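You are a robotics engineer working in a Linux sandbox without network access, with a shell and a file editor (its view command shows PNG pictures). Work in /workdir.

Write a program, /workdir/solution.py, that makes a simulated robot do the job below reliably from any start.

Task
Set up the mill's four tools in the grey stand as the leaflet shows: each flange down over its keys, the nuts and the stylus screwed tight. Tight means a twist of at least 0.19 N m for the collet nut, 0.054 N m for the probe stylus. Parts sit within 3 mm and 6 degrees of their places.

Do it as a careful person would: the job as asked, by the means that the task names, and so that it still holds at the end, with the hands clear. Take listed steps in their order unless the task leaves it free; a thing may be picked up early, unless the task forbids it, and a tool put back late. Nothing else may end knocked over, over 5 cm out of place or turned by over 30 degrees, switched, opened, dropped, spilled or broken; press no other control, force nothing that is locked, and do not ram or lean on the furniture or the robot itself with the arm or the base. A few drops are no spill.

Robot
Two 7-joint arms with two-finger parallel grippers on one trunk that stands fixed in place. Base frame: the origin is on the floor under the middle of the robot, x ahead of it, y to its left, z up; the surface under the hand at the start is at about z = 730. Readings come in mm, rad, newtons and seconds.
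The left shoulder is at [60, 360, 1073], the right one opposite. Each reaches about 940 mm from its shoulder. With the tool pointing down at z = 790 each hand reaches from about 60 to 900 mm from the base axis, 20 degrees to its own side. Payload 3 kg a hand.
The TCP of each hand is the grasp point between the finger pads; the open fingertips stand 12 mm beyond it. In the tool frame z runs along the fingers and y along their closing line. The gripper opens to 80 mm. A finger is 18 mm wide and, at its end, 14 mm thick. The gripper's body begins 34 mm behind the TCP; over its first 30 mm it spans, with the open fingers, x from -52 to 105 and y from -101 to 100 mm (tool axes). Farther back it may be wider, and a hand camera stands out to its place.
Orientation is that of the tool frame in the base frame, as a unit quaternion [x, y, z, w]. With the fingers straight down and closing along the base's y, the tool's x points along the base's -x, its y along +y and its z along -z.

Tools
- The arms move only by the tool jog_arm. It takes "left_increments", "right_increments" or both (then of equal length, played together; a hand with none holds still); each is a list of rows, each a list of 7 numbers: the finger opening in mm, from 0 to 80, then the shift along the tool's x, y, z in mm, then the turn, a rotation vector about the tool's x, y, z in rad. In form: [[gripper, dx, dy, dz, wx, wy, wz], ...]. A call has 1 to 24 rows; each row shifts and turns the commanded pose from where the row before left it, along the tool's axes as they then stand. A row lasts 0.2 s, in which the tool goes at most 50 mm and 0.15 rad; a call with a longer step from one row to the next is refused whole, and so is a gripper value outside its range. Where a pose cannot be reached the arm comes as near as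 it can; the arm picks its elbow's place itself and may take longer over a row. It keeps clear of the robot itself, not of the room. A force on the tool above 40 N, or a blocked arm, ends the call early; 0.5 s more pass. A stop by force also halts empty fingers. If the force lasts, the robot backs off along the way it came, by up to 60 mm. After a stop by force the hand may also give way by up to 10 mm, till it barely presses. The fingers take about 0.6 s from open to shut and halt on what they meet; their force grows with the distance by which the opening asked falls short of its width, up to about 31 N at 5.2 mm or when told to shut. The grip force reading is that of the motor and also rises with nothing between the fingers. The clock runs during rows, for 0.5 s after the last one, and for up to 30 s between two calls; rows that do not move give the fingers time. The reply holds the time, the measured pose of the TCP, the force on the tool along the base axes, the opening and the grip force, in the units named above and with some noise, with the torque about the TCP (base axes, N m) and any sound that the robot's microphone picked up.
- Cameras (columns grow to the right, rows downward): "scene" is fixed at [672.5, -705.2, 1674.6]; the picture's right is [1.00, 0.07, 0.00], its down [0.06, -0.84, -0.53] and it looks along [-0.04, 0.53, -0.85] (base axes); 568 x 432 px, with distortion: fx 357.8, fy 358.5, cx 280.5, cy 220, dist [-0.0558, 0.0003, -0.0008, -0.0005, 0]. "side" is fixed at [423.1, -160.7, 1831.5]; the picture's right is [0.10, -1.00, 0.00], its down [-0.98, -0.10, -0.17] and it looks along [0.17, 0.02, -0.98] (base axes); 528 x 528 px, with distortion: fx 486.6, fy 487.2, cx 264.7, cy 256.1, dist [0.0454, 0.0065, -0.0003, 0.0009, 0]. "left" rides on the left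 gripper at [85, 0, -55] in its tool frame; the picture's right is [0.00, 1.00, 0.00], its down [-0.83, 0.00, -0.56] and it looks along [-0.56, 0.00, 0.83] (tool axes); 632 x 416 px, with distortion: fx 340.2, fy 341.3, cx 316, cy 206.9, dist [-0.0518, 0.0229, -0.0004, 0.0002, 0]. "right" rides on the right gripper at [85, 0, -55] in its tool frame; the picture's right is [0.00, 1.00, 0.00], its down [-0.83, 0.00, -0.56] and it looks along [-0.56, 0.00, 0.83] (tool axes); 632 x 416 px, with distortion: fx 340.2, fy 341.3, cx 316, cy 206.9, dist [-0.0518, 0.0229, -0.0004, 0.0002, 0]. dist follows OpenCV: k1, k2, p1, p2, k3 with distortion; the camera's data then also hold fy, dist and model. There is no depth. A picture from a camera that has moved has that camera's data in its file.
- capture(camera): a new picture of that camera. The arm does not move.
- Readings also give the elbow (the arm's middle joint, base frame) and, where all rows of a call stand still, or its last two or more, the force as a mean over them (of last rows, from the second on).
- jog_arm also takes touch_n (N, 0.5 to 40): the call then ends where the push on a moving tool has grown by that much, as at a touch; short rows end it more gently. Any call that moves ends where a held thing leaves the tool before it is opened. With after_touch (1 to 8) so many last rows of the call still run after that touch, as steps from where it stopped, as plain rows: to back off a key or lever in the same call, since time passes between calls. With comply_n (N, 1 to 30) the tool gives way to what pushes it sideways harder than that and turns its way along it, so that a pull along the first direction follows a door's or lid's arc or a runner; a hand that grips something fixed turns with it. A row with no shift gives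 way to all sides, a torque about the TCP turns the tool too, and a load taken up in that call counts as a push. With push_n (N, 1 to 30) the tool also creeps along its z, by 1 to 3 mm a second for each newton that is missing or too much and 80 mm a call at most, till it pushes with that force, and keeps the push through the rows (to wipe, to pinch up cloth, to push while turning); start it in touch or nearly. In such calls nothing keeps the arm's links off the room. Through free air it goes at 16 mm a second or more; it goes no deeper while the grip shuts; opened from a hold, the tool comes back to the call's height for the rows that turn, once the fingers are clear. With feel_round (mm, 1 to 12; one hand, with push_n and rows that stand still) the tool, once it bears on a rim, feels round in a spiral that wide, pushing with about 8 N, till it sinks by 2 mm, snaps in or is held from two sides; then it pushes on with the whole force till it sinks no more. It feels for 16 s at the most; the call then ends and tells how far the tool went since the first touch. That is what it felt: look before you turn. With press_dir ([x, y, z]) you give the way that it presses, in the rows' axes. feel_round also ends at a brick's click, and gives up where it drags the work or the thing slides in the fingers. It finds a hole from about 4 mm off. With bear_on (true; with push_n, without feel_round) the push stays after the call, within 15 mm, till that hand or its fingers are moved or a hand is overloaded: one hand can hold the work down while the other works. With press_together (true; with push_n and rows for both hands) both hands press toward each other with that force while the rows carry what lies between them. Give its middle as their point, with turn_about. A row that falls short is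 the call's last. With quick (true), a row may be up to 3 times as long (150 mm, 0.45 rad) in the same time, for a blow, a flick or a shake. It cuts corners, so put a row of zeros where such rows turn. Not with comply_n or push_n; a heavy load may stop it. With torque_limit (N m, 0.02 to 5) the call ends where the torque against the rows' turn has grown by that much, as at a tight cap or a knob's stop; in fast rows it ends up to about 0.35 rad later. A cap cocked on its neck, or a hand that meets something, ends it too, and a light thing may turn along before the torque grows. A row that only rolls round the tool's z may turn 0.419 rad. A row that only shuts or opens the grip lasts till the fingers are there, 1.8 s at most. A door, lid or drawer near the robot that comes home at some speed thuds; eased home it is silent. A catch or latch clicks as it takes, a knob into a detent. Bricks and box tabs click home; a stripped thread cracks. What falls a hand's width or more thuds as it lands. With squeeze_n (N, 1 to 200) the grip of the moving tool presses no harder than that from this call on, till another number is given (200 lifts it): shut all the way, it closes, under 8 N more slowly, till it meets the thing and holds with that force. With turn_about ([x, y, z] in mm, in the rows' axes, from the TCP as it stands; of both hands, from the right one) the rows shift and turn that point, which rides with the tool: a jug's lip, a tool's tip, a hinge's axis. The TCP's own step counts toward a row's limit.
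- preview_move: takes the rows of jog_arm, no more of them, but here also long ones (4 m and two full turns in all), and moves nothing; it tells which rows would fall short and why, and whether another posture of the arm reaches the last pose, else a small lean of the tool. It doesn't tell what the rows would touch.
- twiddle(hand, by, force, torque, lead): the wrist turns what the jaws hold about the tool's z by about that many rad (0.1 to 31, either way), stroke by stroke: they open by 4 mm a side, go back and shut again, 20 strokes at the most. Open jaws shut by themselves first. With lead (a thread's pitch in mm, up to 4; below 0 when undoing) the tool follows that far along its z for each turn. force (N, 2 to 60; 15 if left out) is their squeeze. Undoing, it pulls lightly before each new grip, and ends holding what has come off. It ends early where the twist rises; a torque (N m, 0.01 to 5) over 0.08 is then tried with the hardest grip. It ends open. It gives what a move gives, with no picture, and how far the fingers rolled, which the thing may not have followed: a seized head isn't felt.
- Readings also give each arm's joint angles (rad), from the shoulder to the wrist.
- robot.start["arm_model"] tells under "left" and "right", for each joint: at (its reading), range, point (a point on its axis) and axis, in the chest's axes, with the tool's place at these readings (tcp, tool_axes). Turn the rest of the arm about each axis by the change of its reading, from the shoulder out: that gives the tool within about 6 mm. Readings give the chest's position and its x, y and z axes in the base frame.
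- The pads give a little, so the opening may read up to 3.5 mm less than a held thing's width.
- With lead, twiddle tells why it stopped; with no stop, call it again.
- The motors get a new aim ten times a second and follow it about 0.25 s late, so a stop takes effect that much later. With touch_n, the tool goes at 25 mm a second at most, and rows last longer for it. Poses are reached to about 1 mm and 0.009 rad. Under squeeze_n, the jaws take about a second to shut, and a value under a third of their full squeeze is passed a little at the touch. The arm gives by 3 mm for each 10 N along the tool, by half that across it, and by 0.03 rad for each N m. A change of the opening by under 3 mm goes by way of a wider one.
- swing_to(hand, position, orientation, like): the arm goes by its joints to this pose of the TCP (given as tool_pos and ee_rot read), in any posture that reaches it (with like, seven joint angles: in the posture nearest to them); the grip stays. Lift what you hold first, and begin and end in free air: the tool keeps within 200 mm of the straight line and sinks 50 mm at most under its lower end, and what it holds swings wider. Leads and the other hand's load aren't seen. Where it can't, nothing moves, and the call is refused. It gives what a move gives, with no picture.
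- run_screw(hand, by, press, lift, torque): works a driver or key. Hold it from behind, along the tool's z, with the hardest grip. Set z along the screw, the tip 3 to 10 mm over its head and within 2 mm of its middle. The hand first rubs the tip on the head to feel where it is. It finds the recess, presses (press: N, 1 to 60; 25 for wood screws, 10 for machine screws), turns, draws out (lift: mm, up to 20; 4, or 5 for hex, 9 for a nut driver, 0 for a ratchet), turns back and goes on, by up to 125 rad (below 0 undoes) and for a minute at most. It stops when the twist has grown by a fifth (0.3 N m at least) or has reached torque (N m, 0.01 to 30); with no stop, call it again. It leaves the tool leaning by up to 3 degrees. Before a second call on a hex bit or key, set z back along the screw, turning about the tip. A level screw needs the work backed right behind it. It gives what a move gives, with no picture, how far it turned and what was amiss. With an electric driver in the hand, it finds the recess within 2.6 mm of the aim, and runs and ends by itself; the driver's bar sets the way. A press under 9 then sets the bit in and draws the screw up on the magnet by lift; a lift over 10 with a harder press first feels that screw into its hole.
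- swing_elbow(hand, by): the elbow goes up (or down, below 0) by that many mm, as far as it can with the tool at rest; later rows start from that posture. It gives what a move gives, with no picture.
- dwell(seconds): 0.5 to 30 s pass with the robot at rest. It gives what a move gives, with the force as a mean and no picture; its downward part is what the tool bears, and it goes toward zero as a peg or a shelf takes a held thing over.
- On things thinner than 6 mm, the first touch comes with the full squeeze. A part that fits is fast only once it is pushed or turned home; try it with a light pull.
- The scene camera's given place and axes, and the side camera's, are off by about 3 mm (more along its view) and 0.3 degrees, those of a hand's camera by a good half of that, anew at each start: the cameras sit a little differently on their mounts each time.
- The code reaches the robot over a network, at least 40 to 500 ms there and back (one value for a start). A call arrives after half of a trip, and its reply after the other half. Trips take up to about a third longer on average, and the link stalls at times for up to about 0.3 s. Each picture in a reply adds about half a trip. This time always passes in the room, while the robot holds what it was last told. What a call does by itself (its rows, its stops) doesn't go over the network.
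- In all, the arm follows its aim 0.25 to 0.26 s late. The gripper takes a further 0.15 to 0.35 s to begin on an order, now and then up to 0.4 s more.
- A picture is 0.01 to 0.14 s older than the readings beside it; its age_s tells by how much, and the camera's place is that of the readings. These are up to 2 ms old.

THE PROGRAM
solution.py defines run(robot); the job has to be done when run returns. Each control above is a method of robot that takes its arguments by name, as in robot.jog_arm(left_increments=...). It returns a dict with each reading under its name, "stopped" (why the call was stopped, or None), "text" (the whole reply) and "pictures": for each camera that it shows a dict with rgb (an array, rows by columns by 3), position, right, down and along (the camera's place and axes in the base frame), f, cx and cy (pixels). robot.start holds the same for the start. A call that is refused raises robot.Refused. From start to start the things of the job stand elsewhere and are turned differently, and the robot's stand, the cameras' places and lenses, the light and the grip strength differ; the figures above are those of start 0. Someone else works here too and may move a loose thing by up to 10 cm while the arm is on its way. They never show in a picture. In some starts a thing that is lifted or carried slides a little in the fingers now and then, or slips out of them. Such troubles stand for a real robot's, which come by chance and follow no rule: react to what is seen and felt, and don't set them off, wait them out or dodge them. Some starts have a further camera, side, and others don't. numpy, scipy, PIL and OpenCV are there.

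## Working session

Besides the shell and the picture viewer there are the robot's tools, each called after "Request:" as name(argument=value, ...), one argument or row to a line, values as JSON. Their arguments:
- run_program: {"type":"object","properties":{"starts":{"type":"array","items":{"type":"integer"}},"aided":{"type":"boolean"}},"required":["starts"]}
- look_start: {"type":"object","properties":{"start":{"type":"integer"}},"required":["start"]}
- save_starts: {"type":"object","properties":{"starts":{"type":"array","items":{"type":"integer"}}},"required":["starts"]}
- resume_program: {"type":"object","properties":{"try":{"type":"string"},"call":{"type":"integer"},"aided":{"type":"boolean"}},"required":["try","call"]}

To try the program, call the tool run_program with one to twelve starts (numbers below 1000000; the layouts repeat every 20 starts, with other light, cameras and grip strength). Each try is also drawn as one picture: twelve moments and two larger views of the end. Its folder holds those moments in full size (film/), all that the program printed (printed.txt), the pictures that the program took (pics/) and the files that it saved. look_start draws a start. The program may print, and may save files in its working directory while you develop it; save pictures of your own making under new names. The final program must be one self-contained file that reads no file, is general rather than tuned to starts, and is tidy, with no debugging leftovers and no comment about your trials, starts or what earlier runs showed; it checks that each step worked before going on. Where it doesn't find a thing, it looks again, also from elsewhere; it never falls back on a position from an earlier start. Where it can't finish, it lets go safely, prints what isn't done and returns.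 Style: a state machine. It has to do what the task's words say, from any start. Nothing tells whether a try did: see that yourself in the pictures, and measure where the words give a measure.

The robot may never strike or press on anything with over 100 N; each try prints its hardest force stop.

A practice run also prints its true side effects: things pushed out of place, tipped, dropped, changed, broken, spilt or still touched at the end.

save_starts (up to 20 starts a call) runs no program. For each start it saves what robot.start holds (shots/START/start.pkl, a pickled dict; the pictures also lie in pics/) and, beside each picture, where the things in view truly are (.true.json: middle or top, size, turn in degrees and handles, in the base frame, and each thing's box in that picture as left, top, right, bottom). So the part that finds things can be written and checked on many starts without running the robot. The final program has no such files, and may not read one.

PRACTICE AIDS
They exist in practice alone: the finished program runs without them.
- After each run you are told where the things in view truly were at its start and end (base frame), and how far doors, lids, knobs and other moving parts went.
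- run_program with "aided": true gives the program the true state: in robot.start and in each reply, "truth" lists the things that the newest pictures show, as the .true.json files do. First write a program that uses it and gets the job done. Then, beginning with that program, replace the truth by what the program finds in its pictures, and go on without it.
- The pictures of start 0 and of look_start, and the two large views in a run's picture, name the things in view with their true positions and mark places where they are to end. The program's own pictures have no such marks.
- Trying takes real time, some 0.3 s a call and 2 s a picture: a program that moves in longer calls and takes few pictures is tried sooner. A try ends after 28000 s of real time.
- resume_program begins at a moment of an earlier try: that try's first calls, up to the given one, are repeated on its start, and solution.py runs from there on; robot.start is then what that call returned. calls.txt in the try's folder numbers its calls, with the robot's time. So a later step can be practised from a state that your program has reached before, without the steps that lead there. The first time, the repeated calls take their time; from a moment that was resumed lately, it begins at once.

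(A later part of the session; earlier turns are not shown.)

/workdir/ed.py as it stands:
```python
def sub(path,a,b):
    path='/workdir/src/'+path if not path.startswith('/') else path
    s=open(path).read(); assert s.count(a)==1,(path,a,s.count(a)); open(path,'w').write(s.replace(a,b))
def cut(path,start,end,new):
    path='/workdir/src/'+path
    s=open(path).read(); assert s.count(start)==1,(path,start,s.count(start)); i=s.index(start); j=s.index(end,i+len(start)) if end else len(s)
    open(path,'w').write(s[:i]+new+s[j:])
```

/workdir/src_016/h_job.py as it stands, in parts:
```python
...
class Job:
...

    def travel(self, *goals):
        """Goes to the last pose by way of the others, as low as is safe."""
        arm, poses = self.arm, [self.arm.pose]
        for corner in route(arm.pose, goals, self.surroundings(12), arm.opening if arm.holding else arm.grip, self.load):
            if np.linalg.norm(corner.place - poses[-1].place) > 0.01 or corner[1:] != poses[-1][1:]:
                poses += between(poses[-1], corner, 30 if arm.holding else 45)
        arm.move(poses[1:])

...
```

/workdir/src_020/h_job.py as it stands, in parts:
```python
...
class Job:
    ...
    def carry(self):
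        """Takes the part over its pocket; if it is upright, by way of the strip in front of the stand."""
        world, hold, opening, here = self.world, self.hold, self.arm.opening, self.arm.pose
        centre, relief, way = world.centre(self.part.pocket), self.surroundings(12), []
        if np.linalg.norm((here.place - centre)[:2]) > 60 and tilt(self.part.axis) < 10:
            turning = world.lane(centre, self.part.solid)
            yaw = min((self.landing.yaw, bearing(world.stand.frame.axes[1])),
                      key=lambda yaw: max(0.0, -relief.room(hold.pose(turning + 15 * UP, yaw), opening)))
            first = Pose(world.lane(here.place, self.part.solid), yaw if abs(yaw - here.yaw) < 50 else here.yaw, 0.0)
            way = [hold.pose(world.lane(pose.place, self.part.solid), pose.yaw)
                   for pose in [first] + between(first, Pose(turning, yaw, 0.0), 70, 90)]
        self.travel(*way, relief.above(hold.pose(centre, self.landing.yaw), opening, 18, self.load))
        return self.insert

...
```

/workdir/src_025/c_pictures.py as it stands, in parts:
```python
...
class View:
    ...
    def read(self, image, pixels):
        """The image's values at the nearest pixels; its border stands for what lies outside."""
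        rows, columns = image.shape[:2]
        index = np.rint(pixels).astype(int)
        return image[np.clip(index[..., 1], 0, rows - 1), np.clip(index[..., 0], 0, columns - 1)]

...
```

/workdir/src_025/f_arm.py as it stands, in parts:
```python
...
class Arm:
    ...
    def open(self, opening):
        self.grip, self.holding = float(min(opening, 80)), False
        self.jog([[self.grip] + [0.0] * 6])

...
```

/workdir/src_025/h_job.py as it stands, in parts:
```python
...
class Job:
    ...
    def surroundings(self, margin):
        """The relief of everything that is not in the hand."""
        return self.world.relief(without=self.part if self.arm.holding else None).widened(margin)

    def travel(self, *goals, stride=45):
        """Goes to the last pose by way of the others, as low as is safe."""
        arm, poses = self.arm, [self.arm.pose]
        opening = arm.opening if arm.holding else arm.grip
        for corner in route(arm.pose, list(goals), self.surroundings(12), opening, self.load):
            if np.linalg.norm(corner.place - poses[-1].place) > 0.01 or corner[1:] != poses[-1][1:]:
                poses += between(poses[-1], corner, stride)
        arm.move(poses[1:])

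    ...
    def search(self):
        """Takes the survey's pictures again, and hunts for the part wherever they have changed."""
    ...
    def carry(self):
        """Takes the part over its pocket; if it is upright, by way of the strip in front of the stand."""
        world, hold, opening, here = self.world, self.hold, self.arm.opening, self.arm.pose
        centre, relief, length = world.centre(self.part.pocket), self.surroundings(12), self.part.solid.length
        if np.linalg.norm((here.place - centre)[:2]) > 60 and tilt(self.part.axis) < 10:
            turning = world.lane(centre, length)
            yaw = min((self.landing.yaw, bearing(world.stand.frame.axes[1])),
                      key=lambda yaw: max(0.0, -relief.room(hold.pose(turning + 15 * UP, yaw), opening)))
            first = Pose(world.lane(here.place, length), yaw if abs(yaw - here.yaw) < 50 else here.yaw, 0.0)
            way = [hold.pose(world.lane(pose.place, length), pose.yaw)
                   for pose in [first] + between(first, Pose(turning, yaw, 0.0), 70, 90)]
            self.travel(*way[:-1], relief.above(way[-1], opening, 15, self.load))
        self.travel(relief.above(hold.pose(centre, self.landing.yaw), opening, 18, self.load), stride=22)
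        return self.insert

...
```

Request:
run_program(
  starts=[62,63,64,65,66,67,68,69,70,71,72,73],
)

```text
start 62: the program ran to its end; ended at 1109 s after 633 calls; force stops 0; side effects: none; picture: runs/025_start62/film.png
truly, at the start (base frame, mm): collet chuck middle [559.0, 173.0, 808.0], turned -65.0 degrees; large collet middle [547.0, -512.0, 763.0], turned -90.0 degrees; end mill middle [667.0, -446.0, 771.0], turned -90.0 degrees; collet chuck middle [559.0, 91.0, 808.0], turned -125.0 degrees; medium collet middle [547.0, -570.0, 763.0], turned -90.0 degrees; chamfer mill middle [667.0, -490.0, 769.0], turned -90.0 degrees; collet chuck middle [641.0, 91.0, 808.0], turned -30.0 degrees; small collet middle [547.0, -454.0, 763.0], turned -90.0 degrees; twist drill middle [667.0, -534.0, 774.0], turned -90.0 degrees; touch probe middle [641.0, 173.0, 818.0], turned -75.0 degrees; collet nut middle [617.0, -449.0, 766.0], turned -92.0 degrees; collet nut middle [619.0, -512.0, 766.0], turned -84.0 degrees; collet nut middle [616.0, -582.0, 766.0], turned -94.0 degrees; probe stylus middle [667.0, -578.0, 771.0], turned -90.0 degrees; setting block middle [730.0, 418.0, 748.0], turned 0.0 degrees; toe strap middle [581.0, 433.0, 737.0], turned 3.0 degrees
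truly, at the end (base frame, mm): collet chuck middle [670.0, -231.0, 808.0], turned -91.0 degrees; large collet middle [670.0, -67.0, 878.0], turned -120.0 degrees; end mill middle [670.0, -67.0, 897.0], turned -127.0 degrees; collet chuck middle [670.0, -148.0, 808.0], turned -90.0 degrees; medium collet middle [670.0, -148.0, 878.0], turned -102.0 degrees; chamfer mill middle [670.0, -148.0, 895.0], turned -116.0 degrees; collet chuck middle [670.0, -67.0, 808.0], turned -91.0 degrees; small collet middle [670.0, -232.0, 878.0], turned -115.0 degrees; twist drill middle [670.0, -232.0, 900.0], turned -115.0 degrees; touch probe middle [670.0, -313.0, 818.0], turned -91.0 degrees; collet nut middle [670.0, -67.0, 885.0], turned -87.0 degrees; collet nut middle [670.0, -148.0, 885.0], turned 30.0 degrees; collet nut middle [670.0, -231.0, 884.0], turned 148.0 degrees; probe stylus middle [670.0, -313.0, 919.0], turned -90.0 degrees; leaflet middle [944.0, -162.0, 863.0], turned -93.0 degrees; toe strap middle [581.0, 505.0, 737.0], turned -2.0 degrees
clock 1108.8 calls 633 pictures 66

start 63: the program ran to its end; ended at 1795 s after 687 calls; force stops 0; side effects: tl collet1 on the floor; picture: runs/025_start63/film.png
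truly, at the start (base frame, mm): collet chuck middle [559.0, 173.0, 808.0], turned -65.0 degrees; large collet middle [547.0, -512.0, 763.0], turned -90.0 degrees; end mill middle [667.0, -446.0, 771.0], turned -90.0 degrees; collet chuck middle [559.0, 91.0, 808.0], turned -125.0 degrees; medium collet middle [547.0, -570.0, 763.0], turned -90.0 degrees; chamfer mill middle [667.0, -490.0, 769.0], turned -90.0 degrees; collet chuck middle [641.0, 91.0, 808.0], turned -30.0 degrees; small collet middle [547.0, -454.0, 763.0], turned -90.0 degrees; twist drill middle [667.0, -534.0, 774.0], turned -90.0 degrees; touch probe middle [641.0, 173.0, 818.0], turned -75.0 degrees; collet nut middle [604.0, -443.0, 766.0], turned -92.0 degrees; collet nut middle [616.0, -509.0, 766.0], turned -88.0 degrees; collet nut middle [610.0, -569.0, 766.0], turned -93.0 degrees; probe stylus middle [667.0, -578.0, 771.0], turned -90.0 degrees; setting block middle [730.0, 418.0, 748.0], turned 0.0 degrees; toe strap middle [581.0, 433.0, 737.0], turned 3.0 degrees
truly, at the end (base frame, mm): collet chuck middle [670.0, -232.0, 808.0], turned -90.0 degrees; large collet middle [670.0, -67.0, 878.0], turned -111.0 degrees; end mill middle [670.0, -67.0, 897.0], turned 136.0 degrees; collet chuck middle [670.0, -149.0, 808.0], turned -90.0 degrees; medium collet middle [193.0, -672.0, 12.0], turned -68.0 degrees; chamfer mill middle [667.0, -490.0, 769.0], turned -90.0 degrees; collet chuck middle [670.0, -67.0, 808.0], turned -91.0 degrees; small collet middle [670.0, -231.0, 878.0], turned -114.0 degrees; twist drill middle [628.0, -276.0, 734.0], turned -165.0 degrees; touch probe middle [670.0, -313.0, 818.0], turned -91.0 degrees; collet nut middle [670.0, -67.0, 885.0], turned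 -84.0 degrees; collet nut middle [616.0, -509.0, 766.0], turned -88.0 degrees; collet nut middle [610.0, -569.0, 766.0], turned -93.0 degrees; probe stylus middle [670.0, -313.0, 919.0], turned -91.0 degrees; toe strap middle [581.0, 505.0, 737.0], turned -2.0 degrees; toe strap middle [581.0, 433.0, 737.0], turned 3.0 degrees
Trouble in carry (green collet): it slipped out of the fingers
Trouble in carry (end mill): it slipped out of the fingers
Trouble in carry (drill): it slipped out of the fingers
Trouble in grasp (drill): there is no room to grip it
Trouble in grasp (drill): there is no room to grip it
Trouble in grasp (drill): there is no room to grip it
Trouble in grasp (drill): there is no room to grip it
Trouble in grasp (drill): there is no room to grip it
Trouble in grasp (drill): there is no room to grip it
Trouble in grasp (drill): there is no room to grip it
Trouble in grasp (drill): there is no room to grip it
Trouble in grasp (drill): there is no room to grip it
Trouble in grasp (drill): there is no room to grip it
Trouble in grasp (drill): there is no room to grip it
Trouble in grasp (drill): there is no room to grip it
Not done: the green collet of pocket 2
Not done: the chamfer mill of pocket 2
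Not done: the nut of pocket 2
Not done: the drill of pocket 3
Not done: the nut of pocket 3
clock 1795.3 calls 687 pictures 166

start 64: the program ran to its end; ended at 1256 s after 588 calls; force stops 0; side effects: tl chuck0 on the floor; picture: runs/025_start64/film.png
truly, at the start (base frame, mm): collet chuck middle [559.0, 173.0, 808.0], turned -65.0 degrees; large collet middle [547.0, -512.0, 763.0], turned -90.0 degrees; end mill middle [667.0, -446.0, 771.0], turned -90.0 degrees; collet chuck middle [559.0, 91.0, 808.0], turned -125.0 degrees; medium collet middle [547.0, -570.0, 763.0], turned -90.0 degrees; chamfer mill middle [667.0, -490.0, 769.0], turned -90.0 degrees; collet chuck middle [641.0, 91.0, 808.0], turned -30.0 degrees; small collet middle [547.0, -454.0, 763.0], turned -90.0 degrees; twist drill middle [667.0, -534.0, 774.0], turned -90.0 degrees; touch probe middle [641.0, 173.0, 818.0], turned -75.0 degrees; collet nut middle [607.0, -448.0, 766.0], turned -90.0 degrees; collet nut middle [607.0, -512.0, 766.0], turned -90.0 degrees; collet nut middle [600.0, -570.0, 766.0], turned -91.0 degrees; probe stylus middle [667.0, -578.0, 771.0], turned -90.0 degrees
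truly, at the end (base frame, mm): collet chuck middle [304.0, -18.0, 27.0], turned -20.0 degrees; large collet middle [670.0, -66.0, 878.0], turned -111.0 degrees; end mill middle [670.0, -66.0, 897.0], turned -121.0 degrees; collet chuck middle [670.0, -148.0, 808.0], turned -91.0 degrees; medium collet middle [670.0, -148.0, 878.0], turned -108.0 degrees; chamfer mill middle [670.0, -148.0, 895.0], turned 155.0 degrees; collet chuck middle [670.0, -66.0, 808.0], turned -91.0 degrees; small collet middle [547.0, -454.0, 763.0], turned -90.0 degrees; twist drill middle [667.0, -534.0, 774.0], turned -90.0 degrees; touch probe middle [670.0, -312.0, 818.0], turned -90.0 degrees; collet nut middle [670.0, -66.0, 885.0], turned -97.0 degrees; collet nut middle [670.0, -148.0, 885.0], turned -92.0 degrees; collet nut middle [600.0, -570.0, 766.0], turned -91.0 degrees; probe stylus middle [670.0, -312.0, 919.0], turned -113.0 degrees; toe strap middle [581.0, 505.0, 737.0], turned -2.0 degrees; toe strap middle [581.0, 433.0, 737.0], turned 3.0 degrees
Trouble in carry (chuck): it slipped out of the fingers
Not done: the chuck of pocket 3
Not done: the blue collet of pocket 3
Not done: the drill of pocket 3
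Not done: the nut of pocket 3
clock 1255.9 calls 588 pictures 130

start 65: the program ran to its end; ended at 1091 s after 633 calls; force stops 0; side effects: none; picture: runs/025_start65/film.png
truly, at the start (base frame, mm): collet chuck middle [559.0, 173.0, 808.0], turned -65.0 degrees; large collet middle [547.0, -512.0, 763.0], turned -90.0 degrees; end mill middle [667.0, -446.0, 771.0], turned -90.0 degrees; collet chuck middle [559.0, 91.0, 808.0], turned -125.0 degrees; medium collet middle [547.0, -570.0, 763.0], turned -90.0 degrees; chamfer mill middle [667.0, -490.0, 769.0], turned -90.0 degrees; collet chuck middle [641.0, 91.0, 808.0], turned -30.0 degrees; small collet middle [547.0, -454.0, 763.0], turned -90.0 degrees; twist drill middle [667.0, -534.0, 774.0], turned -90.0 degrees; touch probe middle [641.0, 173.0, 818.0], turned -75.0 degrees; collet nut middle [611.0, -448.0, 766.0], turned -90.0 degrees; collet nut middle [613.0, -515.0, 766.0], turned -87.0 degrees; collet nut middle [607.0, -576.0, 766.0], turned -90.0 degrees; probe stylus middle [667.0, -578.0, 771.0], turned -90.0 degrees; toe strap middle [581.0, 433.0, 737.0], turned 3.0 degrees; setting block middle [730.0, 418.0, 748.0], turned 0.0 degrees
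truly, at the end (base frame, mm): collet chuck middle [670.0, -231.0, 808.0], turned -91.0 degrees; large collet middle [670.0, -68.0, 878.0], turned -113.0 degrees; end mill middle [670.0, -68.0, 897.0], turned -141.0 degrees; collet chuck middle [670.0, -149.0, 808.0], turned -90.0 degrees; medium collet middle [670.0, -149.0, 878.0], turned -109.0 degrees; chamfer mill middle [670.0, -149.0, 895.0], turned -120.0 degrees; collet chuck middle [670.0, -67.0, 808.0], turned -91.0 degrees; small collet middle [670.0, -232.0, 878.0], turned -114.0 degrees; twist drill middle [670.0, -232.0, 900.0], turned -114.0 degrees; touch probe middle [670.0, -313.0, 818.0], turned -91.0 degrees; collet nut middle [670.0, -67.0, 884.0], turned -90.0 degrees; collet nut middle [670.0, -149.0, 885.0], turned 15.0 degrees; collet nut middle [670.0, -231.0, 884.0], turned -120.0 degrees; probe stylus middle [670.0, -313.0, 919.0], turned -90.0 degrees; toe strap middle [581.0, 505.0, 737.0], turned -2.0 degrees; toe strap middle [581.0, 433.0, 737.0], turned 3.0 degrees
clock 1091.1 calls 633 pictures 67

start 66: the program ran to its end; ended at 1273 s after 702 calls; force stops 0; side effects: none; picture: runs/025_start66/film.png
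truly, at the start (base frame, mm): collet chuck middle [559.0, 173.0, 808.0], turned -65.0 degrees; large collet middle [547.0, -512.0, 763.0], turned -90.0 degrees; end mill middle [667.0, -446.0, 771.0], turned -90.0 degrees; collet chuck middle [559.0, 91.0, 808.0], turned -125.0 degrees; medium collet middle [547.0, -570.0, 763.0], turned -90.0 degrees; chamfer mill middle [667.0, -490.0, 769.0], turned -90.0 degrees; collet chuck middle [641.0, 91.0, 808.0], turned -30.0 degrees; small collet middle [547.0, -454.0, 763.0], turned -90.0 degrees; twist drill middle [667.0, -534.0, 774.0], turned -90.0 degrees; touch probe middle [641.0, 173.0, 818.0], turned -75.0 degrees; collet nut middle [605.0, -442.0, 766.0], turned -85.0 degrees; collet nut middle [608.0, -510.0, 766.0], turned -86.0 degrees; collet nut middle [614.0, -581.0, 766.0], turned -91.0 degrees; probe stylus middle [667.0, -578.0, 771.0], turned -90.0 degrees; toe strap middle [581.0, 433.0, 737.0], turned 3.0 degrees; setting block middle [730.0, 418.0, 748.0], turned 0.0 degrees
truly, at the end (base frame, mm): collet chuck middle [670.0, -230.0, 808.0], turned -91.0 degrees; large collet middle [670.0, -67.0, 878.0], turned -111.0 degrees; end mill middle [670.0, -67.0, 897.0], turned 70.0 degrees; collet chuck middle [670.0, -148.0, 808.0], turned -91.0 degrees; medium collet middle [670.0, -148.0, 878.0], turned -105.0 degrees; chamfer mill middle [670.0, -148.0, 895.0], turned -118.0 degrees; collet chuck middle [670.0, -67.0, 808.0], turned -91.0 degrees; small collet middle [670.0, -230.0, 878.0], turned -112.0 degrees; twist drill middle [670.0, -230.0, 900.0], turned -115.0 degrees; touch probe middle [670.0, -312.0, 818.0], turned -91.0 degrees; collet nut middle [670.0, -67.0, 885.0],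 turned -81.0 degrees; collet nut middle [670.0, -148.0, 885.0], turned 25.0 degrees; collet nut middle [670.0, -230.0, 884.0], turned 153.0 degrees; probe stylus middle [670.0, -312.0, 919.0], turned -71.0 degrees; leaflet middle [894.0, -107.0, 863.0], turned -86.0 degrees; toe strap middle [581.0, 505.0, 737.0], turned -2.0 degrees
Trouble in carry (end mill): it slipped out of the fingers
Trouble in carry (stylus): it slipped out of the fingers
clock 1272.6 calls 702 pictures 82

start 67: the program ran to its end; ended at 1131 s after 633 calls; force stops 0; side effects: none; picture: runs/025_start67/film.png
truly, at the start (base frame, mm): collet chuck middle [559.0, 173.0, 808.0], turned -65.0 degrees; large collet middle [547.0, -512.0, 763.0], turned -90.0 degrees; end mill middle [667.0, -446.0, 771.0], turned -90.0 degrees; collet chuck middle [559.0, 91.0, 808.0], turned -125.0 degrees; medium collet middle [547.0, -570.0, 763.0], turned -90.0 degrees; chamfer mill middle [667.0, -490.0, 769.0], turned -90.0 degrees; collet chuck middle [641.0, 91.0, 808.0], turned -30.0 degrees; small collet middle [547.0, -454.0, 763.0], turned -90.0 degrees; twist drill middle [667.0, -534.0, 774.0], turned -90.0 degrees; touch probe middle [641.0, 173.0, 818.0], turned -75.0 degrees; collet nut middle [601.0, -446.0, 766.0], turned -89.0 degrees; collet nut middle [601.0, -508.0, 766.0], turned -96.0 degrees; collet nut middle [600.0, -584.0, 766.0], turned -93.0 degrees; probe stylus middle [667.0, -578.0, 771.0], turned -90.0 degrees; toe strap middle [581.0, 433.0, 737.0], turned 3.0 degrees; leaflet middle [928.0, -122.0, 863.0], turned -93.0 degrees
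truly, at the end (base frame, mm): collet chuck middle [670.0, -231.0, 808.0], turned -91.0 degrees; large collet middle [670.0, -68.0, 878.0], turned -119.0 degrees; end mill middle [670.0, -68.0, 897.0], turned -122.0 degrees; collet chuck middle [670.0, -148.0, 808.0], turned -90.0 degrees; medium collet middle [670.0, -148.0, 878.0], turned -109.0 degrees; chamfer mill middle [670.0, -148.0, 895.0], turned -119.0 degrees; collet chuck middle [670.0, -68.0, 808.0], turned -91.0 degrees; small collet middle [670.0, -231.0, 878.0], turned -116.0 degrees; twist drill middle [670.0, -231.0, 900.0], turned -114.0 degrees; touch probe middle [670.0, -314.0, 818.0], turned -91.0 degrees; collet nut middle [670.0, -68.0, 885.0], turned -82.0 degrees; collet nut middle [670.0, -148.0, 885.0], turned 29.0 degrees; collet nut middle [670.0, -231.0, 884.0], turned -122.0 degrees; probe stylus middle [670.0, -314.0, 919.0], turned -90.0 degrees; leaflet middle [928.0, -122.0, 863.0], turned -93.0 degrees; toe strap middle [581.0, 505.0, 737.0], turned -2.0 degrees
clock 1131.2 calls 633 pictures 67

start 68: the program ran to its end; ended at 1258 s after 652 calls; force stops 0; side effects: none; picture: runs/025_start68/film.png
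truly, at the start (base frame, mm): collet chuck middle [559.0, 173.0, 808.0], turned -65.0 degrees; large collet middle [547.0, -512.0, 763.0], turned -90.0 degrees; end mill middle [667.0, -446.0, 771.0], turned -90.0 degrees; collet chuck middle [559.0, 91.0, 808.0], turned -125.0 degrees; medium collet middle [547.0, -570.0, 763.0], turned -90.0 degrees; chamfer mill middle [667.0, -490.0, 769.0], turned -90.0 degrees; collet chuck middle [641.0, 91.0, 808.0], turned -30.0 degrees; small collet middle [547.0, -454.0, 763.0], turned -90.0 degrees; twist drill middle [667.0, -534.0, 774.0], turned -90.0 degrees; touch probe middle [641.0, 173.0, 818.0], turned -75.0 degrees; collet nut middle [610.0, -445.0, 766.0], turned -90.0 degrees; collet nut middle [602.0, -513.0, 766.0], turned -89.0 degrees; collet nut middle [614.0, -574.0, 766.0], turned -80.0 degrees; probe stylus middle [667.0, -578.0, 771.0], turned -90.0 degrees
truly, at the end (base frame, mm): collet chuck middle [670.0, -231.0, 808.0], turned -91.0 degrees; large collet middle [670.0, -68.0, 878.0], turned -128.0 degrees; end mill middle [669.0, -68.0, 897.0], turned -121.0 degrees; collet chuck middle [670.0, -149.0, 808.0], turned -91.0 degrees; medium collet middle [670.0, -149.0, 878.0], turned -109.0 degrees; chamfer mill middle [670.0, -149.0, 895.0], turned -118.0 degrees; collet chuck middle [670.0, -67.0, 808.0], turned -91.0 degrees; small collet middle [670.0, -232.0, 878.0], turned -118.0 degrees; twist drill middle [670.0, -232.0, 900.0], turned -115.0 degrees; touch probe middle [670.0, -313.0, 818.0], turned -91.0 degrees; collet nut middle [670.0, -67.0, 884.0], turned -68.0 degrees; collet nut middle [670.0, -149.0, 885.0], turned 3.0 degrees; collet nut middle [670.0, -231.0, 884.0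], turned 158.0 degrees; probe stylus middle [670.0, -313.0, 919.0], turned -86.0 degrees; toe strap middle [581.0, 505.0, 737.0], turned -2.0 degrees; toe strap middle [581.0, 433.0, 737.0], turned 3.0 degrees
Trouble in carry (red collet): it slipped out of the fingers
clock 1258.2 calls 652 pictures 74

start 69: the program ran to its end; ended at 1156 s after 647 calls; force stops 0; side effects: none; picture: runs/025_start69/film.png
truly, at the start (base frame, mm): collet chuck middle [559.0, 173.0, 808.0], turned -65.0 degrees; large collet middle [547.0, -512.0, 763.0], turned -90.0 degrees; end mill middle [667.0, -446.0, 771.0], turned -90.0 degrees; collet chuck middle [559.0, 91.0, 808.0], turned -125.0 degrees; medium collet middle [547.0, -570.0, 763.0], turned -90.0 degrees; chamfer mill middle [667.0, -490.0, 769.0], turned -90.0 degrees; collet chuck middle [641.0, 91.0, 808.0], turned -30.0 degrees; small collet middle [547.0, -454.0, 763.0], turned -90.0 degrees; twist drill middle [667.0, -534.0, 774.0], turned -90.0 degrees; touch probe middle [641.0, 173.0, 818.0], turned -75.0 degrees; collet nut middle [613.0, -444.0, 766.0], turned -88.0 degrees; collet nut middle [619.0, -511.0, 766.0], turned -93.0 degrees; collet nut middle [607.0, -579.0, 766.0], turned -92.0 degrees; probe stylus middle [667.0, -578.0, 771.0], turned -90.0 degrees; setting block middle [730.0, 418.0, 748.0], turned 0.0 degrees; toe strap middle [581.0, 433.0, 737.0], turned 3.0 degrees
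truly, at the end (base frame, mm): collet chuck middle [670.0, -231.0, 808.0], turned -91.0 degrees; large collet middle [670.0, -67.0, 878.0], turned -109.0 degrees; end mill middle [670.0, -67.0, 897.0], turned -120.0 degrees; collet chuck middle [670.0, -149.0, 808.0], turned -91.0 degrees; medium collet middle [670.0, -149.0, 878.0], turned -107.0 degrees; chamfer mill middle [670.0, -149.0, 895.0], turned -121.0 degrees; collet chuck middle [670.0, -67.0, 808.0], turned -91.0 degrees; small collet middle [670.0, -232.0, 878.0], turned -117.0 degrees; twist drill middle [670.0, -231.0, 900.0], turned -115.0 degrees; touch probe middle [670.0, -314.0, 818.0], turned -91.0 degrees; collet nut middle [670.0, -67.0, 885.0], turned -85.0 degrees; collet nut middle [670.0, -149.0, 884.0], turned 26.0 degrees; collet nut middle [670.0, -231.0, 885.0], turned -116.0 degrees; probe stylus middle [670.0, -314.0, 919.0], turned -91.0 degrees; toe strap middle [581.0, 505.0, 737.0], turned -2.0 degrees; toe strap middle [581.0, 433.0, 737.0], turned 3.0 degrees
clock 1155.9 calls 647 pictures 67

start 70: the program ran to its end; ended at 1279 s after 645 calls; force stops 0; side effects: none; picture: runs/025_start70/film.png
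truly, at the start (base frame, mm): collet chuck middle [559.0, 173.0, 808.0], turned -65.0 degrees; large collet middle [547.0, -512.0, 763.0], turned -90.0 degrees; end mill middle [667.0, -446.0, 771.0], turned -90.0 degrees; collet chuck middle [559.0, 91.0, 808.0], turned -125.0 degrees; medium collet middle [547.0, -570.0, 763.0], turned -90.0 degrees; chamfer mill middle [667.0, -490.0, 769.0], turned -90.0 degrees; collet chuck middle [641.0, 91.0, 808.0], turned -30.0 degrees; small collet middle [547.0, -454.0, 763.0], turned -90.0 degrees; twist drill middle [667.0, -534.0, 774.0], turned -90.0 degrees; touch probe middle [641.0, 173.0, 818.0], turned -75.0 degrees; collet nut middle [601.0, -452.0, 766.0], turned -89.0 degrees; collet nut middle [612.0, -516.0, 766.0], turned -85.0 degrees; collet nut middle [603.0, -586.0, 766.0], turned -89.0 degrees; probe stylus middle [667.0, -578.0, 771.0], turned -90.0 degrees; toe strap middle [581.0, 433.0, 737.0], turned 3.0 degrees; setting block middle [730.0, 418.0, 748.0], turned 0.0 degrees
truly, at the end (base frame, mm): collet chuck middle [670.0, -230.0, 808.0], turned -91.0 degrees; large collet middle [670.0, -67.0, 878.0], turned -116.0 degrees; end mill middle [670.0, -68.0, 897.0], turned 129.0 degrees; collet chuck middle [670.0, -149.0, 808.0], turned -91.0 degrees; medium collet middle [670.0, -149.0, 878.0], turned -105.0 degrees; chamfer mill middle [670.0, -149.0, 895.0], turned -117.0 degrees; collet chuck middle [670.0, -67.0, 808.0], turned -91.0 degrees; small collet middle [670.0, -231.0, 878.0], turned -115.0 degrees; twist drill middle [670.0, -230.0, 900.0], turned -116.0 degrees; touch probe middle [670.0, -313.0, 818.0], turned -91.0 degrees; collet nut middle [670.0, -67.0, 885.0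], turned -94.0 degrees; collet nut middle [670.0, -149.0, 885.0], turned 39.0 degrees; collet nut middle [670.0, -230.0, 885.0], turned -118.0 degrees; probe stylus middle [670.0, -313.0, 919.0], turned -91.0 degrees; leaflet middle [964.0, -183.0, 863.0], turned -94.0 degrees; toe strap middle [581.0, 505.0, 737.0], turned -2.0 degrees
clock 1278.5 calls 645 pictures 65

start 71: the program ran to its end; ended at 1305 s after 650 calls; force stops 0; side effects: none; picture: runs/025_start71/film.png
truly, at the start (base frame, mm): collet chuck middle [559.0, 173.0, 808.0], turned -65.0 degrees; large collet middle [547.0, -512.0, 763.0], turned -90.0 degrees; end mill middle [667.0, -446.0, 771.0], turned -90.0 degrees; collet chuck middle [559.0, 91.0, 808.0], turned -125.0 degrees; medium collet middle [547.0, -570.0, 763.0], turned -90.0 degrees; chamfer mill middle [667.0, -490.0, 769.0], turned -90.0 degrees; collet chuck middle [641.0, 91.0, 808.0], turned -30.0 degrees; small collet middle [547.0, -454.0, 763.0], turned -90.0 degrees; twist drill middle [667.0, -534.0, 774.0], turned -90.0 degrees; touch probe middle [641.0, 173.0, 818.0], turned -75.0 degrees; collet nut middle [606.0, -453.0, 766.0], turned -87.0 degrees; collet nut middle [607.0, -512.0, 766.0], turned -90.0 degrees; collet nut middle [596.0, -579.0, 766.0], turned -93.0 degrees; probe stylus middle [667.0, -578.0, 771.0], turned -90.0 degrees; toe strap middle [581.0, 433.0, 737.0], turned 3.0 degrees; leaflet middle [956.0, -112.0, 863.0], turned -89.0 degrees
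truly, at the end (base frame, mm): collet chuck middle [670.0, -231.0, 808.0], turned -91.0 degrees; large collet middle [670.0, -67.0, 878.0], turned -112.0 degrees; end mill middle [670.0, -66.0, 897.0], turned -121.0 degrees; collet chuck middle [670.0, -149.0, 808.0], turned -90.0 degrees; medium collet middle [670.0, -150.0, 878.0], turned -108.0 degrees; chamfer mill middle [670.0, -149.0, 895.0], turned 177.0 degrees; collet chuck middle [670.0, -67.0, 808.0], turned -91.0 degrees; small collet middle [670.0, -231.0, 878.0], turned -115.0 degrees; twist drill middle [670.0, -231.0, 900.0], turned -113.0 degrees; touch probe middle [670.0, -313.0, 818.0], turned -91.0 degrees; collet nut middle [670.0, -67.0, 885.0], turned -83.0 degrees; collet nut middle [670.0, -149.0, 884.0], turned 31.0 degrees; collet nut middle [670.0, -231.0, 884.0], turned -145.0 degrees; probe stylus middle [670.0, -313.0, 919.0], turned -90.0 degrees; toe strap middle [581.0, 505.0, 737.0], turned -2.0 degrees; toe strap middle [581.0, 433.0, 737.0], turned 3.0 degrees
clock 1304.8 calls 650 pictures 68

start 72: the program ran to its end; ended at 1480 s after 734 calls; force stops 0; side effects: none; picture: runs/025_start72/film.png
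truly, at the start (base frame, mm): collet chuck middle [559.0, 173.0, 808.0], turned -65.0 degrees; large collet middle [547.0, -512.0, 763.0], turned -90.0 degrees; end mill middle [667.0, -446.0, 771.0], turned -90.0 degrees; collet chuck middle [559.0, 91.0, 808.0], turned -125.0 degrees; medium collet middle [547.0, -570.0, 763.0], turned -90.0 degrees; chamfer mill middle [667.0, -490.0, 769.0], turned -90.0 degrees; collet chuck middle [641.0, 91.0, 808.0], turned -30.0 degrees; small collet middle [547.0, -454.0, 763.0], turned -90.0 degrees; twist drill middle [667.0, -534.0, 774.0], turned -90.0 degrees; touch probe middle [641.0, 173.0, 818.0], turned -75.0 degrees; collet nut middle [610.0, -449.0, 766.0], turned -87.0 degrees; collet nut middle [602.0, -511.0, 766.0], turned -92.0 degrees; collet nut middle [602.0, -573.0, 766.0], turned -87.0 degrees; probe stylus middle [667.0, -578.0, 771.0], turned -90.0 degrees; setting block middle [730.0, 418.0, 748.0], turned 0.0 degrees; toe strap middle [581.0, 433.0, 737.0], turned 3.0 degrees
truly, at the end (base frame, mm): collet chuck middle [670.0, -231.0, 808.0], turned -91.0 degrees; large collet middle [670.0, -67.0, 878.0], turned -107.0 degrees; end mill middle [670.0, -67.0, 897.0], turned -121.0 degrees; collet chuck middle [670.0, -148.0, 808.0], turned -90.0 degrees; medium collet middle [670.0, -148.0, 878.0], turned -105.0 degrees; chamfer mill middle [670.0, -148.0, 895.0], turned -116.0 degrees; collet chuck middle [670.0, -67.0, 808.0], turned -91.0 degrees; small collet middle [670.0, -231.0, 878.0], turned -117.0 degrees; twist drill middle [670.0, -231.0, 900.0], turned -114.0 degrees; touch probe middle [670.0, -313.0, 818.0], turned -91.0 degrees; collet nut middle [670.0, -67.0, 884.0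], turned -76.0 degrees; collet nut middle [670.0, -148.0, 885.0], turned 11.0 degrees; collet nut middle [670.0, -231.0, 884.0], turned -153.0 degrees; probe stylus middle [670.0, -313.0, 919.0], turned 15.0 degrees; leaflet middle [972.0, -208.0, 863.0], turned -82.0 degrees; toe strap middle [581.0, 433.0, 737.0], turned 3.0 degrees
Trouble in carry (stylus): it slipped out of the fingers
Trouble in carry (stylus): it slipped out of the fingers
clock 1479.4 calls 734 pictures 87

start 73: the program ran to its end; ended at 1235 s after 622 calls; force stops 0; side effects: none; picture: runs/025_start73/film.png
truly, at the start (base frame, mm): collet chuck middle [559.0, 173.0, 808.0], turned -65.0 degrees; large collet middle [547.0, -512.0, 763.0], turned -90.0 degrees; end mill middle [667.0, -446.0, 771.0], turned -90.0 degrees; collet chuck middle [559.0, 91.0, 808.0], turned -125.0 degrees; medium collet middle [547.0, -570.0, 763.0], turned -90.0 degrees; chamfer mill middle [667.0, -490.0, 769.0], turned -90.0 degrees; collet chuck middle [641.0, 91.0, 808.0], turned -30.0 degrees; small collet middle [547.0, -454.0, 763.0], turned -90.0 degrees; twist drill middle [667.0, -534.0, 774.0], turned -90.0 degrees; touch probe middle [641.0, 173.0, 818.0], turned -75.0 degrees; collet nut middle [607.0, -448.0, 766.0], turned -90.0 degrees; collet nut middle [600.0, -506.0, 766.0], turned -87.0 degrees; collet nut middle [605.0, -570.0, 766.0], turned -87.0 degrees; probe stylus middle [667.0, -578.0, 771.0], turned -90.0 degrees; toe strap middle [581.0, 433.0, 737.0], turned 3.0 degrees; setting block middle [730.0, 418.0, 748.0], turned 0.0 degrees
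truly, at the end (base frame, mm): collet chuck middle [670.0, -231.0, 808.0], turned -91.0 degrees; large collet middle [670.0, -67.0, 878.0], turned -108.0 degrees; end mill middle [670.0, -67.0, 897.0], turned -124.0 degrees; collet chuck middle [670.0, -148.0, 808.0], turned -91.0 degrees; medium collet middle [670.0, -148.0, 878.0], turned -107.0 degrees; chamfer mill middle [670.0, -149.0, 895.0], turned -126.0 degrees; collet chuck middle [670.0, -67.0, 808.0], turned -91.0 degrees; small collet middle [670.0, -231.0, 878.0], turned -114.0 degrees; twist drill middle [670.0, -231.0, 900.0], turned -115.0 degrees; touch probe middle [670.0, -313.0, 818.0], turned -91.0 degrees; collet nut middle [670.0, -67.0, 885.0], turned -84.0 degrees; collet nut middle [670.0, -148.0, 885.0], turned 16.0 degrees; collet nut middle [670.0, -231.0, 884.0], turned -125.0 degrees; probe stylus middle [670.0, -313.0, 919.0], turned -90.0 degrees; leaflet middle [931.0, -189.0, 863.0], turned -84.0 degrees; toe strap middle [581.0, 505.0, 737.0], turned -2.0 degrees
clock 1234.7 calls 622 pictures 66
```

```bash
cd /workdir && python story.py 025_ | cut -c1-420; cat > t_slip.py <<'E'
import glob,re,sys,pickle,numpy as np
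n=lambda s:[float(x) for x in re.findall(r'-?\d+\.?\d*(?:e-?\d+)?',s)]
for d in [d for a in sys.argv[1:] for d in sorted(glob.glob('/workdir/runs/'+a+'*'))]:
    try: L=open(d+'/log.txt').read().split('\n')
    except OSError: continue
    for i,l in enumerate(L):
        if 'TROUBLE' in l and 'slipped' in l:
            st=[x for x in L[:i] if 'STATE' in x][-1];m=re.search(r"STATE (\w+) \('(.*)', (\d)",st)
            mv=[x for x in L[:i] if 'left the tool' in x or 'passed its' in x];mv=mv[-1] if mv and mv[-1] in L[i-4:i] else L[i-1]
            pos=n(re.search(r'\[(.*?)\]',mv).group(1));row=re.search(r'row (\d+)',mv);rows=mv.split()[2]
            end=None
            for x in L[i:]:
                if 'STATE choose' in x: break
                if 'SEEN judge' in x: end=np.round(n(re.search(r'centre \[(.*?)\]',x).group(1))).astype(int),re.search(r'tilt (\S+) bearing (\S+)',x).groups();break
            print(d[14:].replace('_start','/'),m.group(1),m.group(2),m.group(3),'at',np.round(pos).astype(int),'row',row and row.group(1),'/',rows,'->',*(end or ['LOST']))
E
python t_slip.py 016 019 020 022 024 025 | sed 's/ \+/ /g'
```

```text
== runs/025_start62 clock 1106.5
== runs/025_start63 clock 1792.1
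  306.0 ('green collet', 1) !!it slipped out of the fingers@326.1 search miss miss miss miss miss search miss miss miss miss miss search miss miss miss miss miss search miss miss miss miss miss search miss miss miss miss miss search **GIVE UP**
  743.5 ('end mill', 0) !!it slipped out of the fingers@764.2 search [524,-345,738] t90 b90(no truth) lay(70,15) [522,-231,738] t90 b-1(no truth) G(-1,-15) [670,-67,897](no truth)
  882.8 ('drill', 2) !!it slipped out of the fingers@908.3 miss search [627,-273,734] t89 b-74(no truth) !!there is no room to grip it@983.0 [628,-276,734] t90 b-76(no truth) !!there is no room to grip it@1022.0 [627,-273,734] t89 b-75(no truth) !!there is no room to grip it@1063.3 [628,-276,734] t90 b-75(no truth) !!there is no room to grip it@1105.5 [628,-276,734] t90 b-74(no truth) !!there is no room to grip it@11
== runs/025_start64 clock 1252.7
  162.0 ('chuck', 2) !!it slipped out of the fingers@184.2 miss search miss miss miss miss miss search miss miss miss miss miss search miss miss miss miss miss search miss miss miss miss miss search miss miss miss miss miss search **GIVE UP**
== runs/025_start65 clock 1088.9
== runs/025_start66 clock 1270.1
  340.8 ('end mill', 0) !!it slipped out of the fingers@357.9 search [528,-106,738] t91 b67(no truth) lay(59,30) [522,-226,738] t89 b-1(no truth) G(-1,-15) [670,-67,898](no truth)
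  1084.6 ('stylus', 3) !!it slipped out of the fingers@1102.0 search [565,-512,761] t90 b72(no truth) G(72,-45) screw [670,-313,919](no truth)
== runs/025_start67 clock 1128.7
== runs/025_start68 clock 1255.3
  254.8 ('red collet', 0) !!it slipped out of the fingers@272.0 search [511,-165,747](no truth) G(20,0) [670,-68,878](no truth)
== runs/025_start69 clock 1153.5
== runs/025_start70 clock 1275.4
== runs/025_start71 clock 1301.5
== runs/025_start72 clock 1476.3
  1096.4 ('stylus', 3) !!it slipped out of the fingers@1117.6 search [529,-330,737] t90 b68(no truth) lay(68,15) [516,-231,737] t90 b0(no truth) G(0,-20) !!it slipped out of the fingers@1226.1 search [612,-265,737] t90 b15(no truth) lay(191,-45) [514,-320,737] t90 b0(no truth) G(0,-20) held p70.6 rim4 [670,-314,922](no truth) screw [670,-313,919](no truth)
== runs/025_start73 clock 1231.5
016/1 carry chuck 2 at [ 668 -230 984] row 22 / 22 -> LOST
016/10 carry blue collet 2 at [ 613 -231 931] row 24 / 24 -> LOST
016/13 carry chuck 2 at [ 663 -232 982] row 22 / 22 -> LOST
016/3 carry red collet 0 at [ 548 -512 802] row 2 / 24 -> LOST
016/3 carry nut 0 at [ 555 -106 793] row 20 / 24 -> LOST
016/5 carry green collet 1 at [ 558 -386 830] row 13 / 24 -> LOST
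016/5 carry end mill 0 at [554 -66 945] row 24 / 24 -> LOST
019/0 carry probe 3 at [ 554 -130 889] row 17 / 24 -> LOST
019/2 carry chuck 2 at [ 562 -231 912] row 2 / 5 -> LOST
019/4 carry red collet 0 at [580 -66 880] row None / 1 -> LOST
019/4 carry green collet 1 at [ 609 -148 906] row None / 1 -> LOST
019/4 carry blue collet 2 at [ 666 -230 938] row None / 1 -> LOST
019/4 carry chamfer mill 1 at [ 600 -150 916] row None / 1 -> LOST
019/4 carry drill 2 at [ 545 -232 875] row None / 1 -> LOST
019/4 carry nut 0 at [534 -66 825] row None / 1 -> LOST
019/4 carry nut 1 at [ 664 -145 971] row None / 1 -> LOST
019/4 carry nut 2 at [ 667 -230 974] row None / 1 -> LOST
019/4 carry stylus 3 at [ 642 -314 938] row None / 1 -> LOST
019/7 lift chuck 0 at [641 91 943] row 16 / 20 -> LOST
019/8 carry green collet 1 at [ 621 -150 905] row None / 1 -> LOST
019/8 carry blue collet 2 at [ 675 -235 934] row None / 1 -> LOST
019/8 carry end mill 0 at [570 -66 862] row None / 1 -> LOST
019/8 carry chamfer mill 1 at [ 588 -147 884] row None / 1 -> LOST
019/8 carry drill 2 at [ 590 -230 896] row None / 1 -> LOST
019/8 carry nut 0 at [678 -69 977] row None / 1 -> LOST
019/8 carry nut 1 at [ 544 -148 828] row None / 1 -> LOST
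019/8 carry nut 2 at [ 556 -231 900] row None / 1 -> LOST
019/8 carry stylus 3 at [ 675 -313 942] row None / 1 -> LOST
019/9 carry red collet 0 at [679 -69 938] row None / 1 -> LOST
019/9 carry green collet 1 at [ 619 -152 905] row None / 1 -> LOST
019/9 carry blue collet 2 at [ 672 -234 937] row None / 1 -> LOST
019/9 carry end mill 0 at [ 530 -108 831] row None / 1 -> LOST
019/9 carry chamfer mill 1 at [ 598 -148 914] row None / 1 -> LOST
019/9 carry drill 2 at [ 626 -229 953] row None / 1 -> LOST
019/9 carry nut 0 at [563 -67 851] row None / 1 -> LOST
019/9 carry stylus 3 at [ 673 -311 939] row None / 1 -> LOST
020/14 carry chuck 0 at [672 -67 985] row 21 / 21 -> [570 -68 804] ('0.4', '39')
020/14 carry probe 3 at [ 554 -256 882] row 19 / 24 -> LOST
020/14 carry blue collet 2 at [ 554 -455 815] row 8 / 24 -> [ 540 -386 747] ('180.0', '0')
020/16 lift drill 2 at [ 529 -400 765] row 7 / 7 -> [ 520 -388 734] ('90.0', '-112')
020/18 carry red collet 0 at [ 603 -107 900] row 11 / 17 -> [ 561 -127 741] ('82.0', '-130')
020/18 carry blue collet 2 at [ 509 -261 779] row 14 / 19 -> [ 447 -384 741] ('82.0', '-127')
020/18 carry nut 0 at [ 504 -342 777] row 11 / 24 -> [ 557 -433 766] ('0.0', '0')
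020/19 carry nut 2 at [ 604 -245 920] row 10 / 14 -> [ 611 -253 742] ('180.0', '0')
022/41 carry chuck 2 at [ 546 -210 885] row 18 / 18 -> [ 563 -114 756] ('75.9', '-78')
022/41 carry nut 1 at [ 574 -149 902] row 9 / 14 -> [ 537 -149 742] ('0.0', '0')
022/42 carry chamfer mill 1 at [ 519 -150 806] row 17 / 17 -> [ 540 -165 736] ('90.8', '76')
022/42 carry stylus 3 at [ 583 -314 863] row 8 / 12 -> [ 533 -315 754] ('0.0', '0')
022/46 carry chamfer mill 1 at [ 603 -147 911] row 8 / 12 -> [ 506 -169 736] ('90.0', '-152')
022/47 carry end mill 0 at [523 -68 809] row 20 / 20 -> [519 -79 738] ('90.0', '84')
022/47 lift drill 2 at [ 668 -230 972] row 7 / 7 -> [ 670 -230 900] ('0.0', '0')
022/48 set_down probe 3 at [642 174 978] row None / 11 -> [572 -95 761] ('90.0', '80')
022/49 carry red collet 0 at [509 -66 779] row 1 / 11 -> [507 -65 747] ('0.0', '0')
022/49 carry green collet 1 at [ 626 -150 921] row 10 / 11 -> [ 596 -161 742] ('82.0', '-12')
024/50 carry chuck 1 at [ 548 -151 886] row 16 / 16 -> [ 548 -172 756] ('75.9', '-90')
024/50 straighten chuck 1 at [ 546 -234 886] row None / 3 -> [ 571 -191 756] ('75.9', '-82')
024/51 carry drill 2 at [ 524 -231 815] row 17 / 17 -> [ 525 -285 734] ('90.0', '92')
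024/55 lift chuck 2 at [558 173 928] row 13 / 14 -> [558 174 809] ('1.5', '-64')
024/55 lift end mill 0 at [ 667 -446 825] row 6 / 6 -> [ 667 -445 771] ('0.0', '0')
024/55 carry nut 1 at [ 565 -148 883] row 8 / 14 -> [ 521 -164 742] ('0.0', '0')
024/55 carry nut 2 at [ 595 -231 954] row 8 / 11 -> [ 554 -178 742] ('0.0', '0')
024/58 carry red collet 0 at [507 -67 778] row 19 / 19 -> [ 508 -154 742] ('82.1', '89')
024/58 carry nut 0 at [ 505 -102 771] row 17 / 17 -> [ 511 -245 742] ('0.0', '0')
024/58 carry stylus 3 at [ 616 -314 909] row 10 / 11 -> [ 561 -314 754] ('0.0', '0')
025/63 carry green collet 1 at [ 508 -340 782] row 14 / 19 -> LOST
025/63 carry end mill 0 at [ 522 -236 809] row 15 / 19 -> [ 524 -345 738] ('90.0', '90')
025/63 carry drill 2 at [ 655 -231 980] row 12 / 12 -> [ 627 -273 734] ('89.4', '-74')
025/64 carry chuck 2 at [ 662 -229 980] row 9 / 9 -> LOST
025/66 carry end mill 0 at [523 -67 807] row 19 / 19 -> [ 528 -106 738] ('90.6', '67')
025/66 carry stylus 3 at [ 540 -415 791] row 11 / 14 -> [ 565 -512 761] ('90.4', '72')
025/68 carry red collet 0 at [508 -70 781] row 19 / 19 -> [ 511 -165 747] ('0.0', '0')
025/72 carry stylus 3 at [ 512 -316 767] row None / 14 -> [ 529 -330 737] ('90.4', '68')
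025/72 carry stylus 3 at [ 620 -296 913] row 13 / 16 -> [ 612 -265 737] ('90.4', '15')
```

```bash
cd /workdir && python - <<'E'
from ed import *
sub('h_job.py','''    def travel(self, *goals, stride=45):
        """Goes to the last pose by way of the others, as low as is safe."""
        arm, poses = self.arm, [self.arm.pose]
        opening = arm.opening if arm.holding else arm.grip
''','''    def travel(self, *goals):
        """Goes to the last pose by way of the others, as low as is safe; with a part, at a walking pace."""
        arm, poses = self.arm, [self.arm.pose]
        opening, stride = (arm.opening, 22) if arm.holding else (arm.grip, 45)
''')
sub('h_job.py''',''', opening, 18, self.load), stride=22)''',''', opening, 18, self.load))''')
sub('h_job.py','''self.surroundings(12), self.part.solid.length
''','''self.surroundings(12), max(self.part.solid.length, 100)
''')
E
cat t_p2.py; cat t_p.py | head -50
```

```text
from t_p import *
C=[(3,(572,-95),90,80),(3,(606,-100),90,85),(3,(606,-200),90,-90),(2,(600,-150),76,90),(2,(600,-150),76,-90),(1,(585,-120),76,-70),(0,(590,-20),76,80),(3,(615,-250),90,90),(2,(580,-300),76,100),(3,(580,-200),90,0),(3,(580,-200),90,180),(2,(590,-200),76,30),(7,(518.8,-79.2),90,84),(7,(610,-150),90,90),(4,(625,-100),82,0),(10,(625,-100),180,0),(1,(480,20),76,0),(3,(500,-400),90,0),(9,(610,-150),90,90),(8,(600,-230),90,100),(13,(605,-300),90,90),(6,(610,-230),82,90)]
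for c in C[int(sys.argv[1])::2]: print(LEAFLET[c[0]][0].name,c[1:],case(*c),flush=True)
from mock import *
import re
def tidy(s): return re.sub(r'(\.\d)\d{3,}',r'\1',str(s).replace('np.float64','').replace('np.int64','').replace('array',''))
def case(idx,c,tl,b,verbose=False):
    M,J=make(verbose);W=J.world
    for k,(p,(kind,pk)) in enumerate(zip(W.parts,LEAFLET)):
        if k<idx: p.pocket=pk;p.seen_as(Sighting(1,W.stand.pocket(pk)+kind.seat*UP,UP,kind.hidden-1));p.placed=True
    p=J.part=W.parts[idx];p.pocket=LEAFLET[idx][1];J.steps=[]
    ax=heading(b)*math.sin(math.radians(tl))+UP*math.cos(math.radians(tl))
    c=np.r_[c,0.];c=(W.surface(c) if not W.stand.covers(c) else np.r_[c[:2],730])+rest_height(p.solid,ax[None])[0]*UP
    p.seen_as(Sighting(1,c-ax*p.solid.length/2,ax,-1));out=[];t=time.time()
    for n in range(4):
        try: g,l,s=J.plan_grip()
        except Trouble as e: out.append('NONE');break
        out.append('%s y%.0f p%.0f r%.0f op%.0f'%('G' if g.width else 'rough',g.pose.yaw,g.pose.pitch,g.pose.roll,g.opening)+(' -> land y%.0f p%.0f %s s%.0f'%(l.yaw,g.hold.pitch,'turn' if l.turns else '',l.short) if l else ' -> lay %s y%.0f p%.0f'%(s.place.round(),s.yaw,s.pitch)))
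        if l: break
        ax=g.hold.axis@s.axes;c=to_base(s,g.hold.foot)+ax*p.solid.length/2;ax=unit(ax*[1,1,0]);c[2]=730+rest_height(p.solid,ax[None])[0];p.seen_as(Sighting(1,c-ax*p.solid.length/2,ax,-1))
    return '%.0fs '%(time.time()-t)+' | '.join(out)
if __name__=='__main__':
    C=[(0,(549,-83),75,90),(1,(549,-200),75,-90),(3,(549,-83),75,180),(2,(560,-230),75,0),(2,(565,-230),0,0),(3,(580,-230),75,60),(4,(617,-66),0,0),(4,(588,-75),82,30),(5,(467,-406),82,100),(7,(603,-68),90,0),(7,(603,-68),90,180),(7,(542,-282),90,90),(8,(519,-221),90,-90),(9,(555,-269),90,80),(9,(510,-269),90,90),(9,(530,-269),90,10),(10,(449,-459),180,0),(12,(529,-245),180,0),(11,(549,-147),0,0),(12,(815,-225),180,0),(13,(540,-323),90,90),(13,(511,-339),90,-175),(12,(520,-200),90,0)]
    for c in C[int(sys.argv[1])::2]: print(LEAFLET[c[0]][0].name,c[1:],case(*c),flush=True)
```

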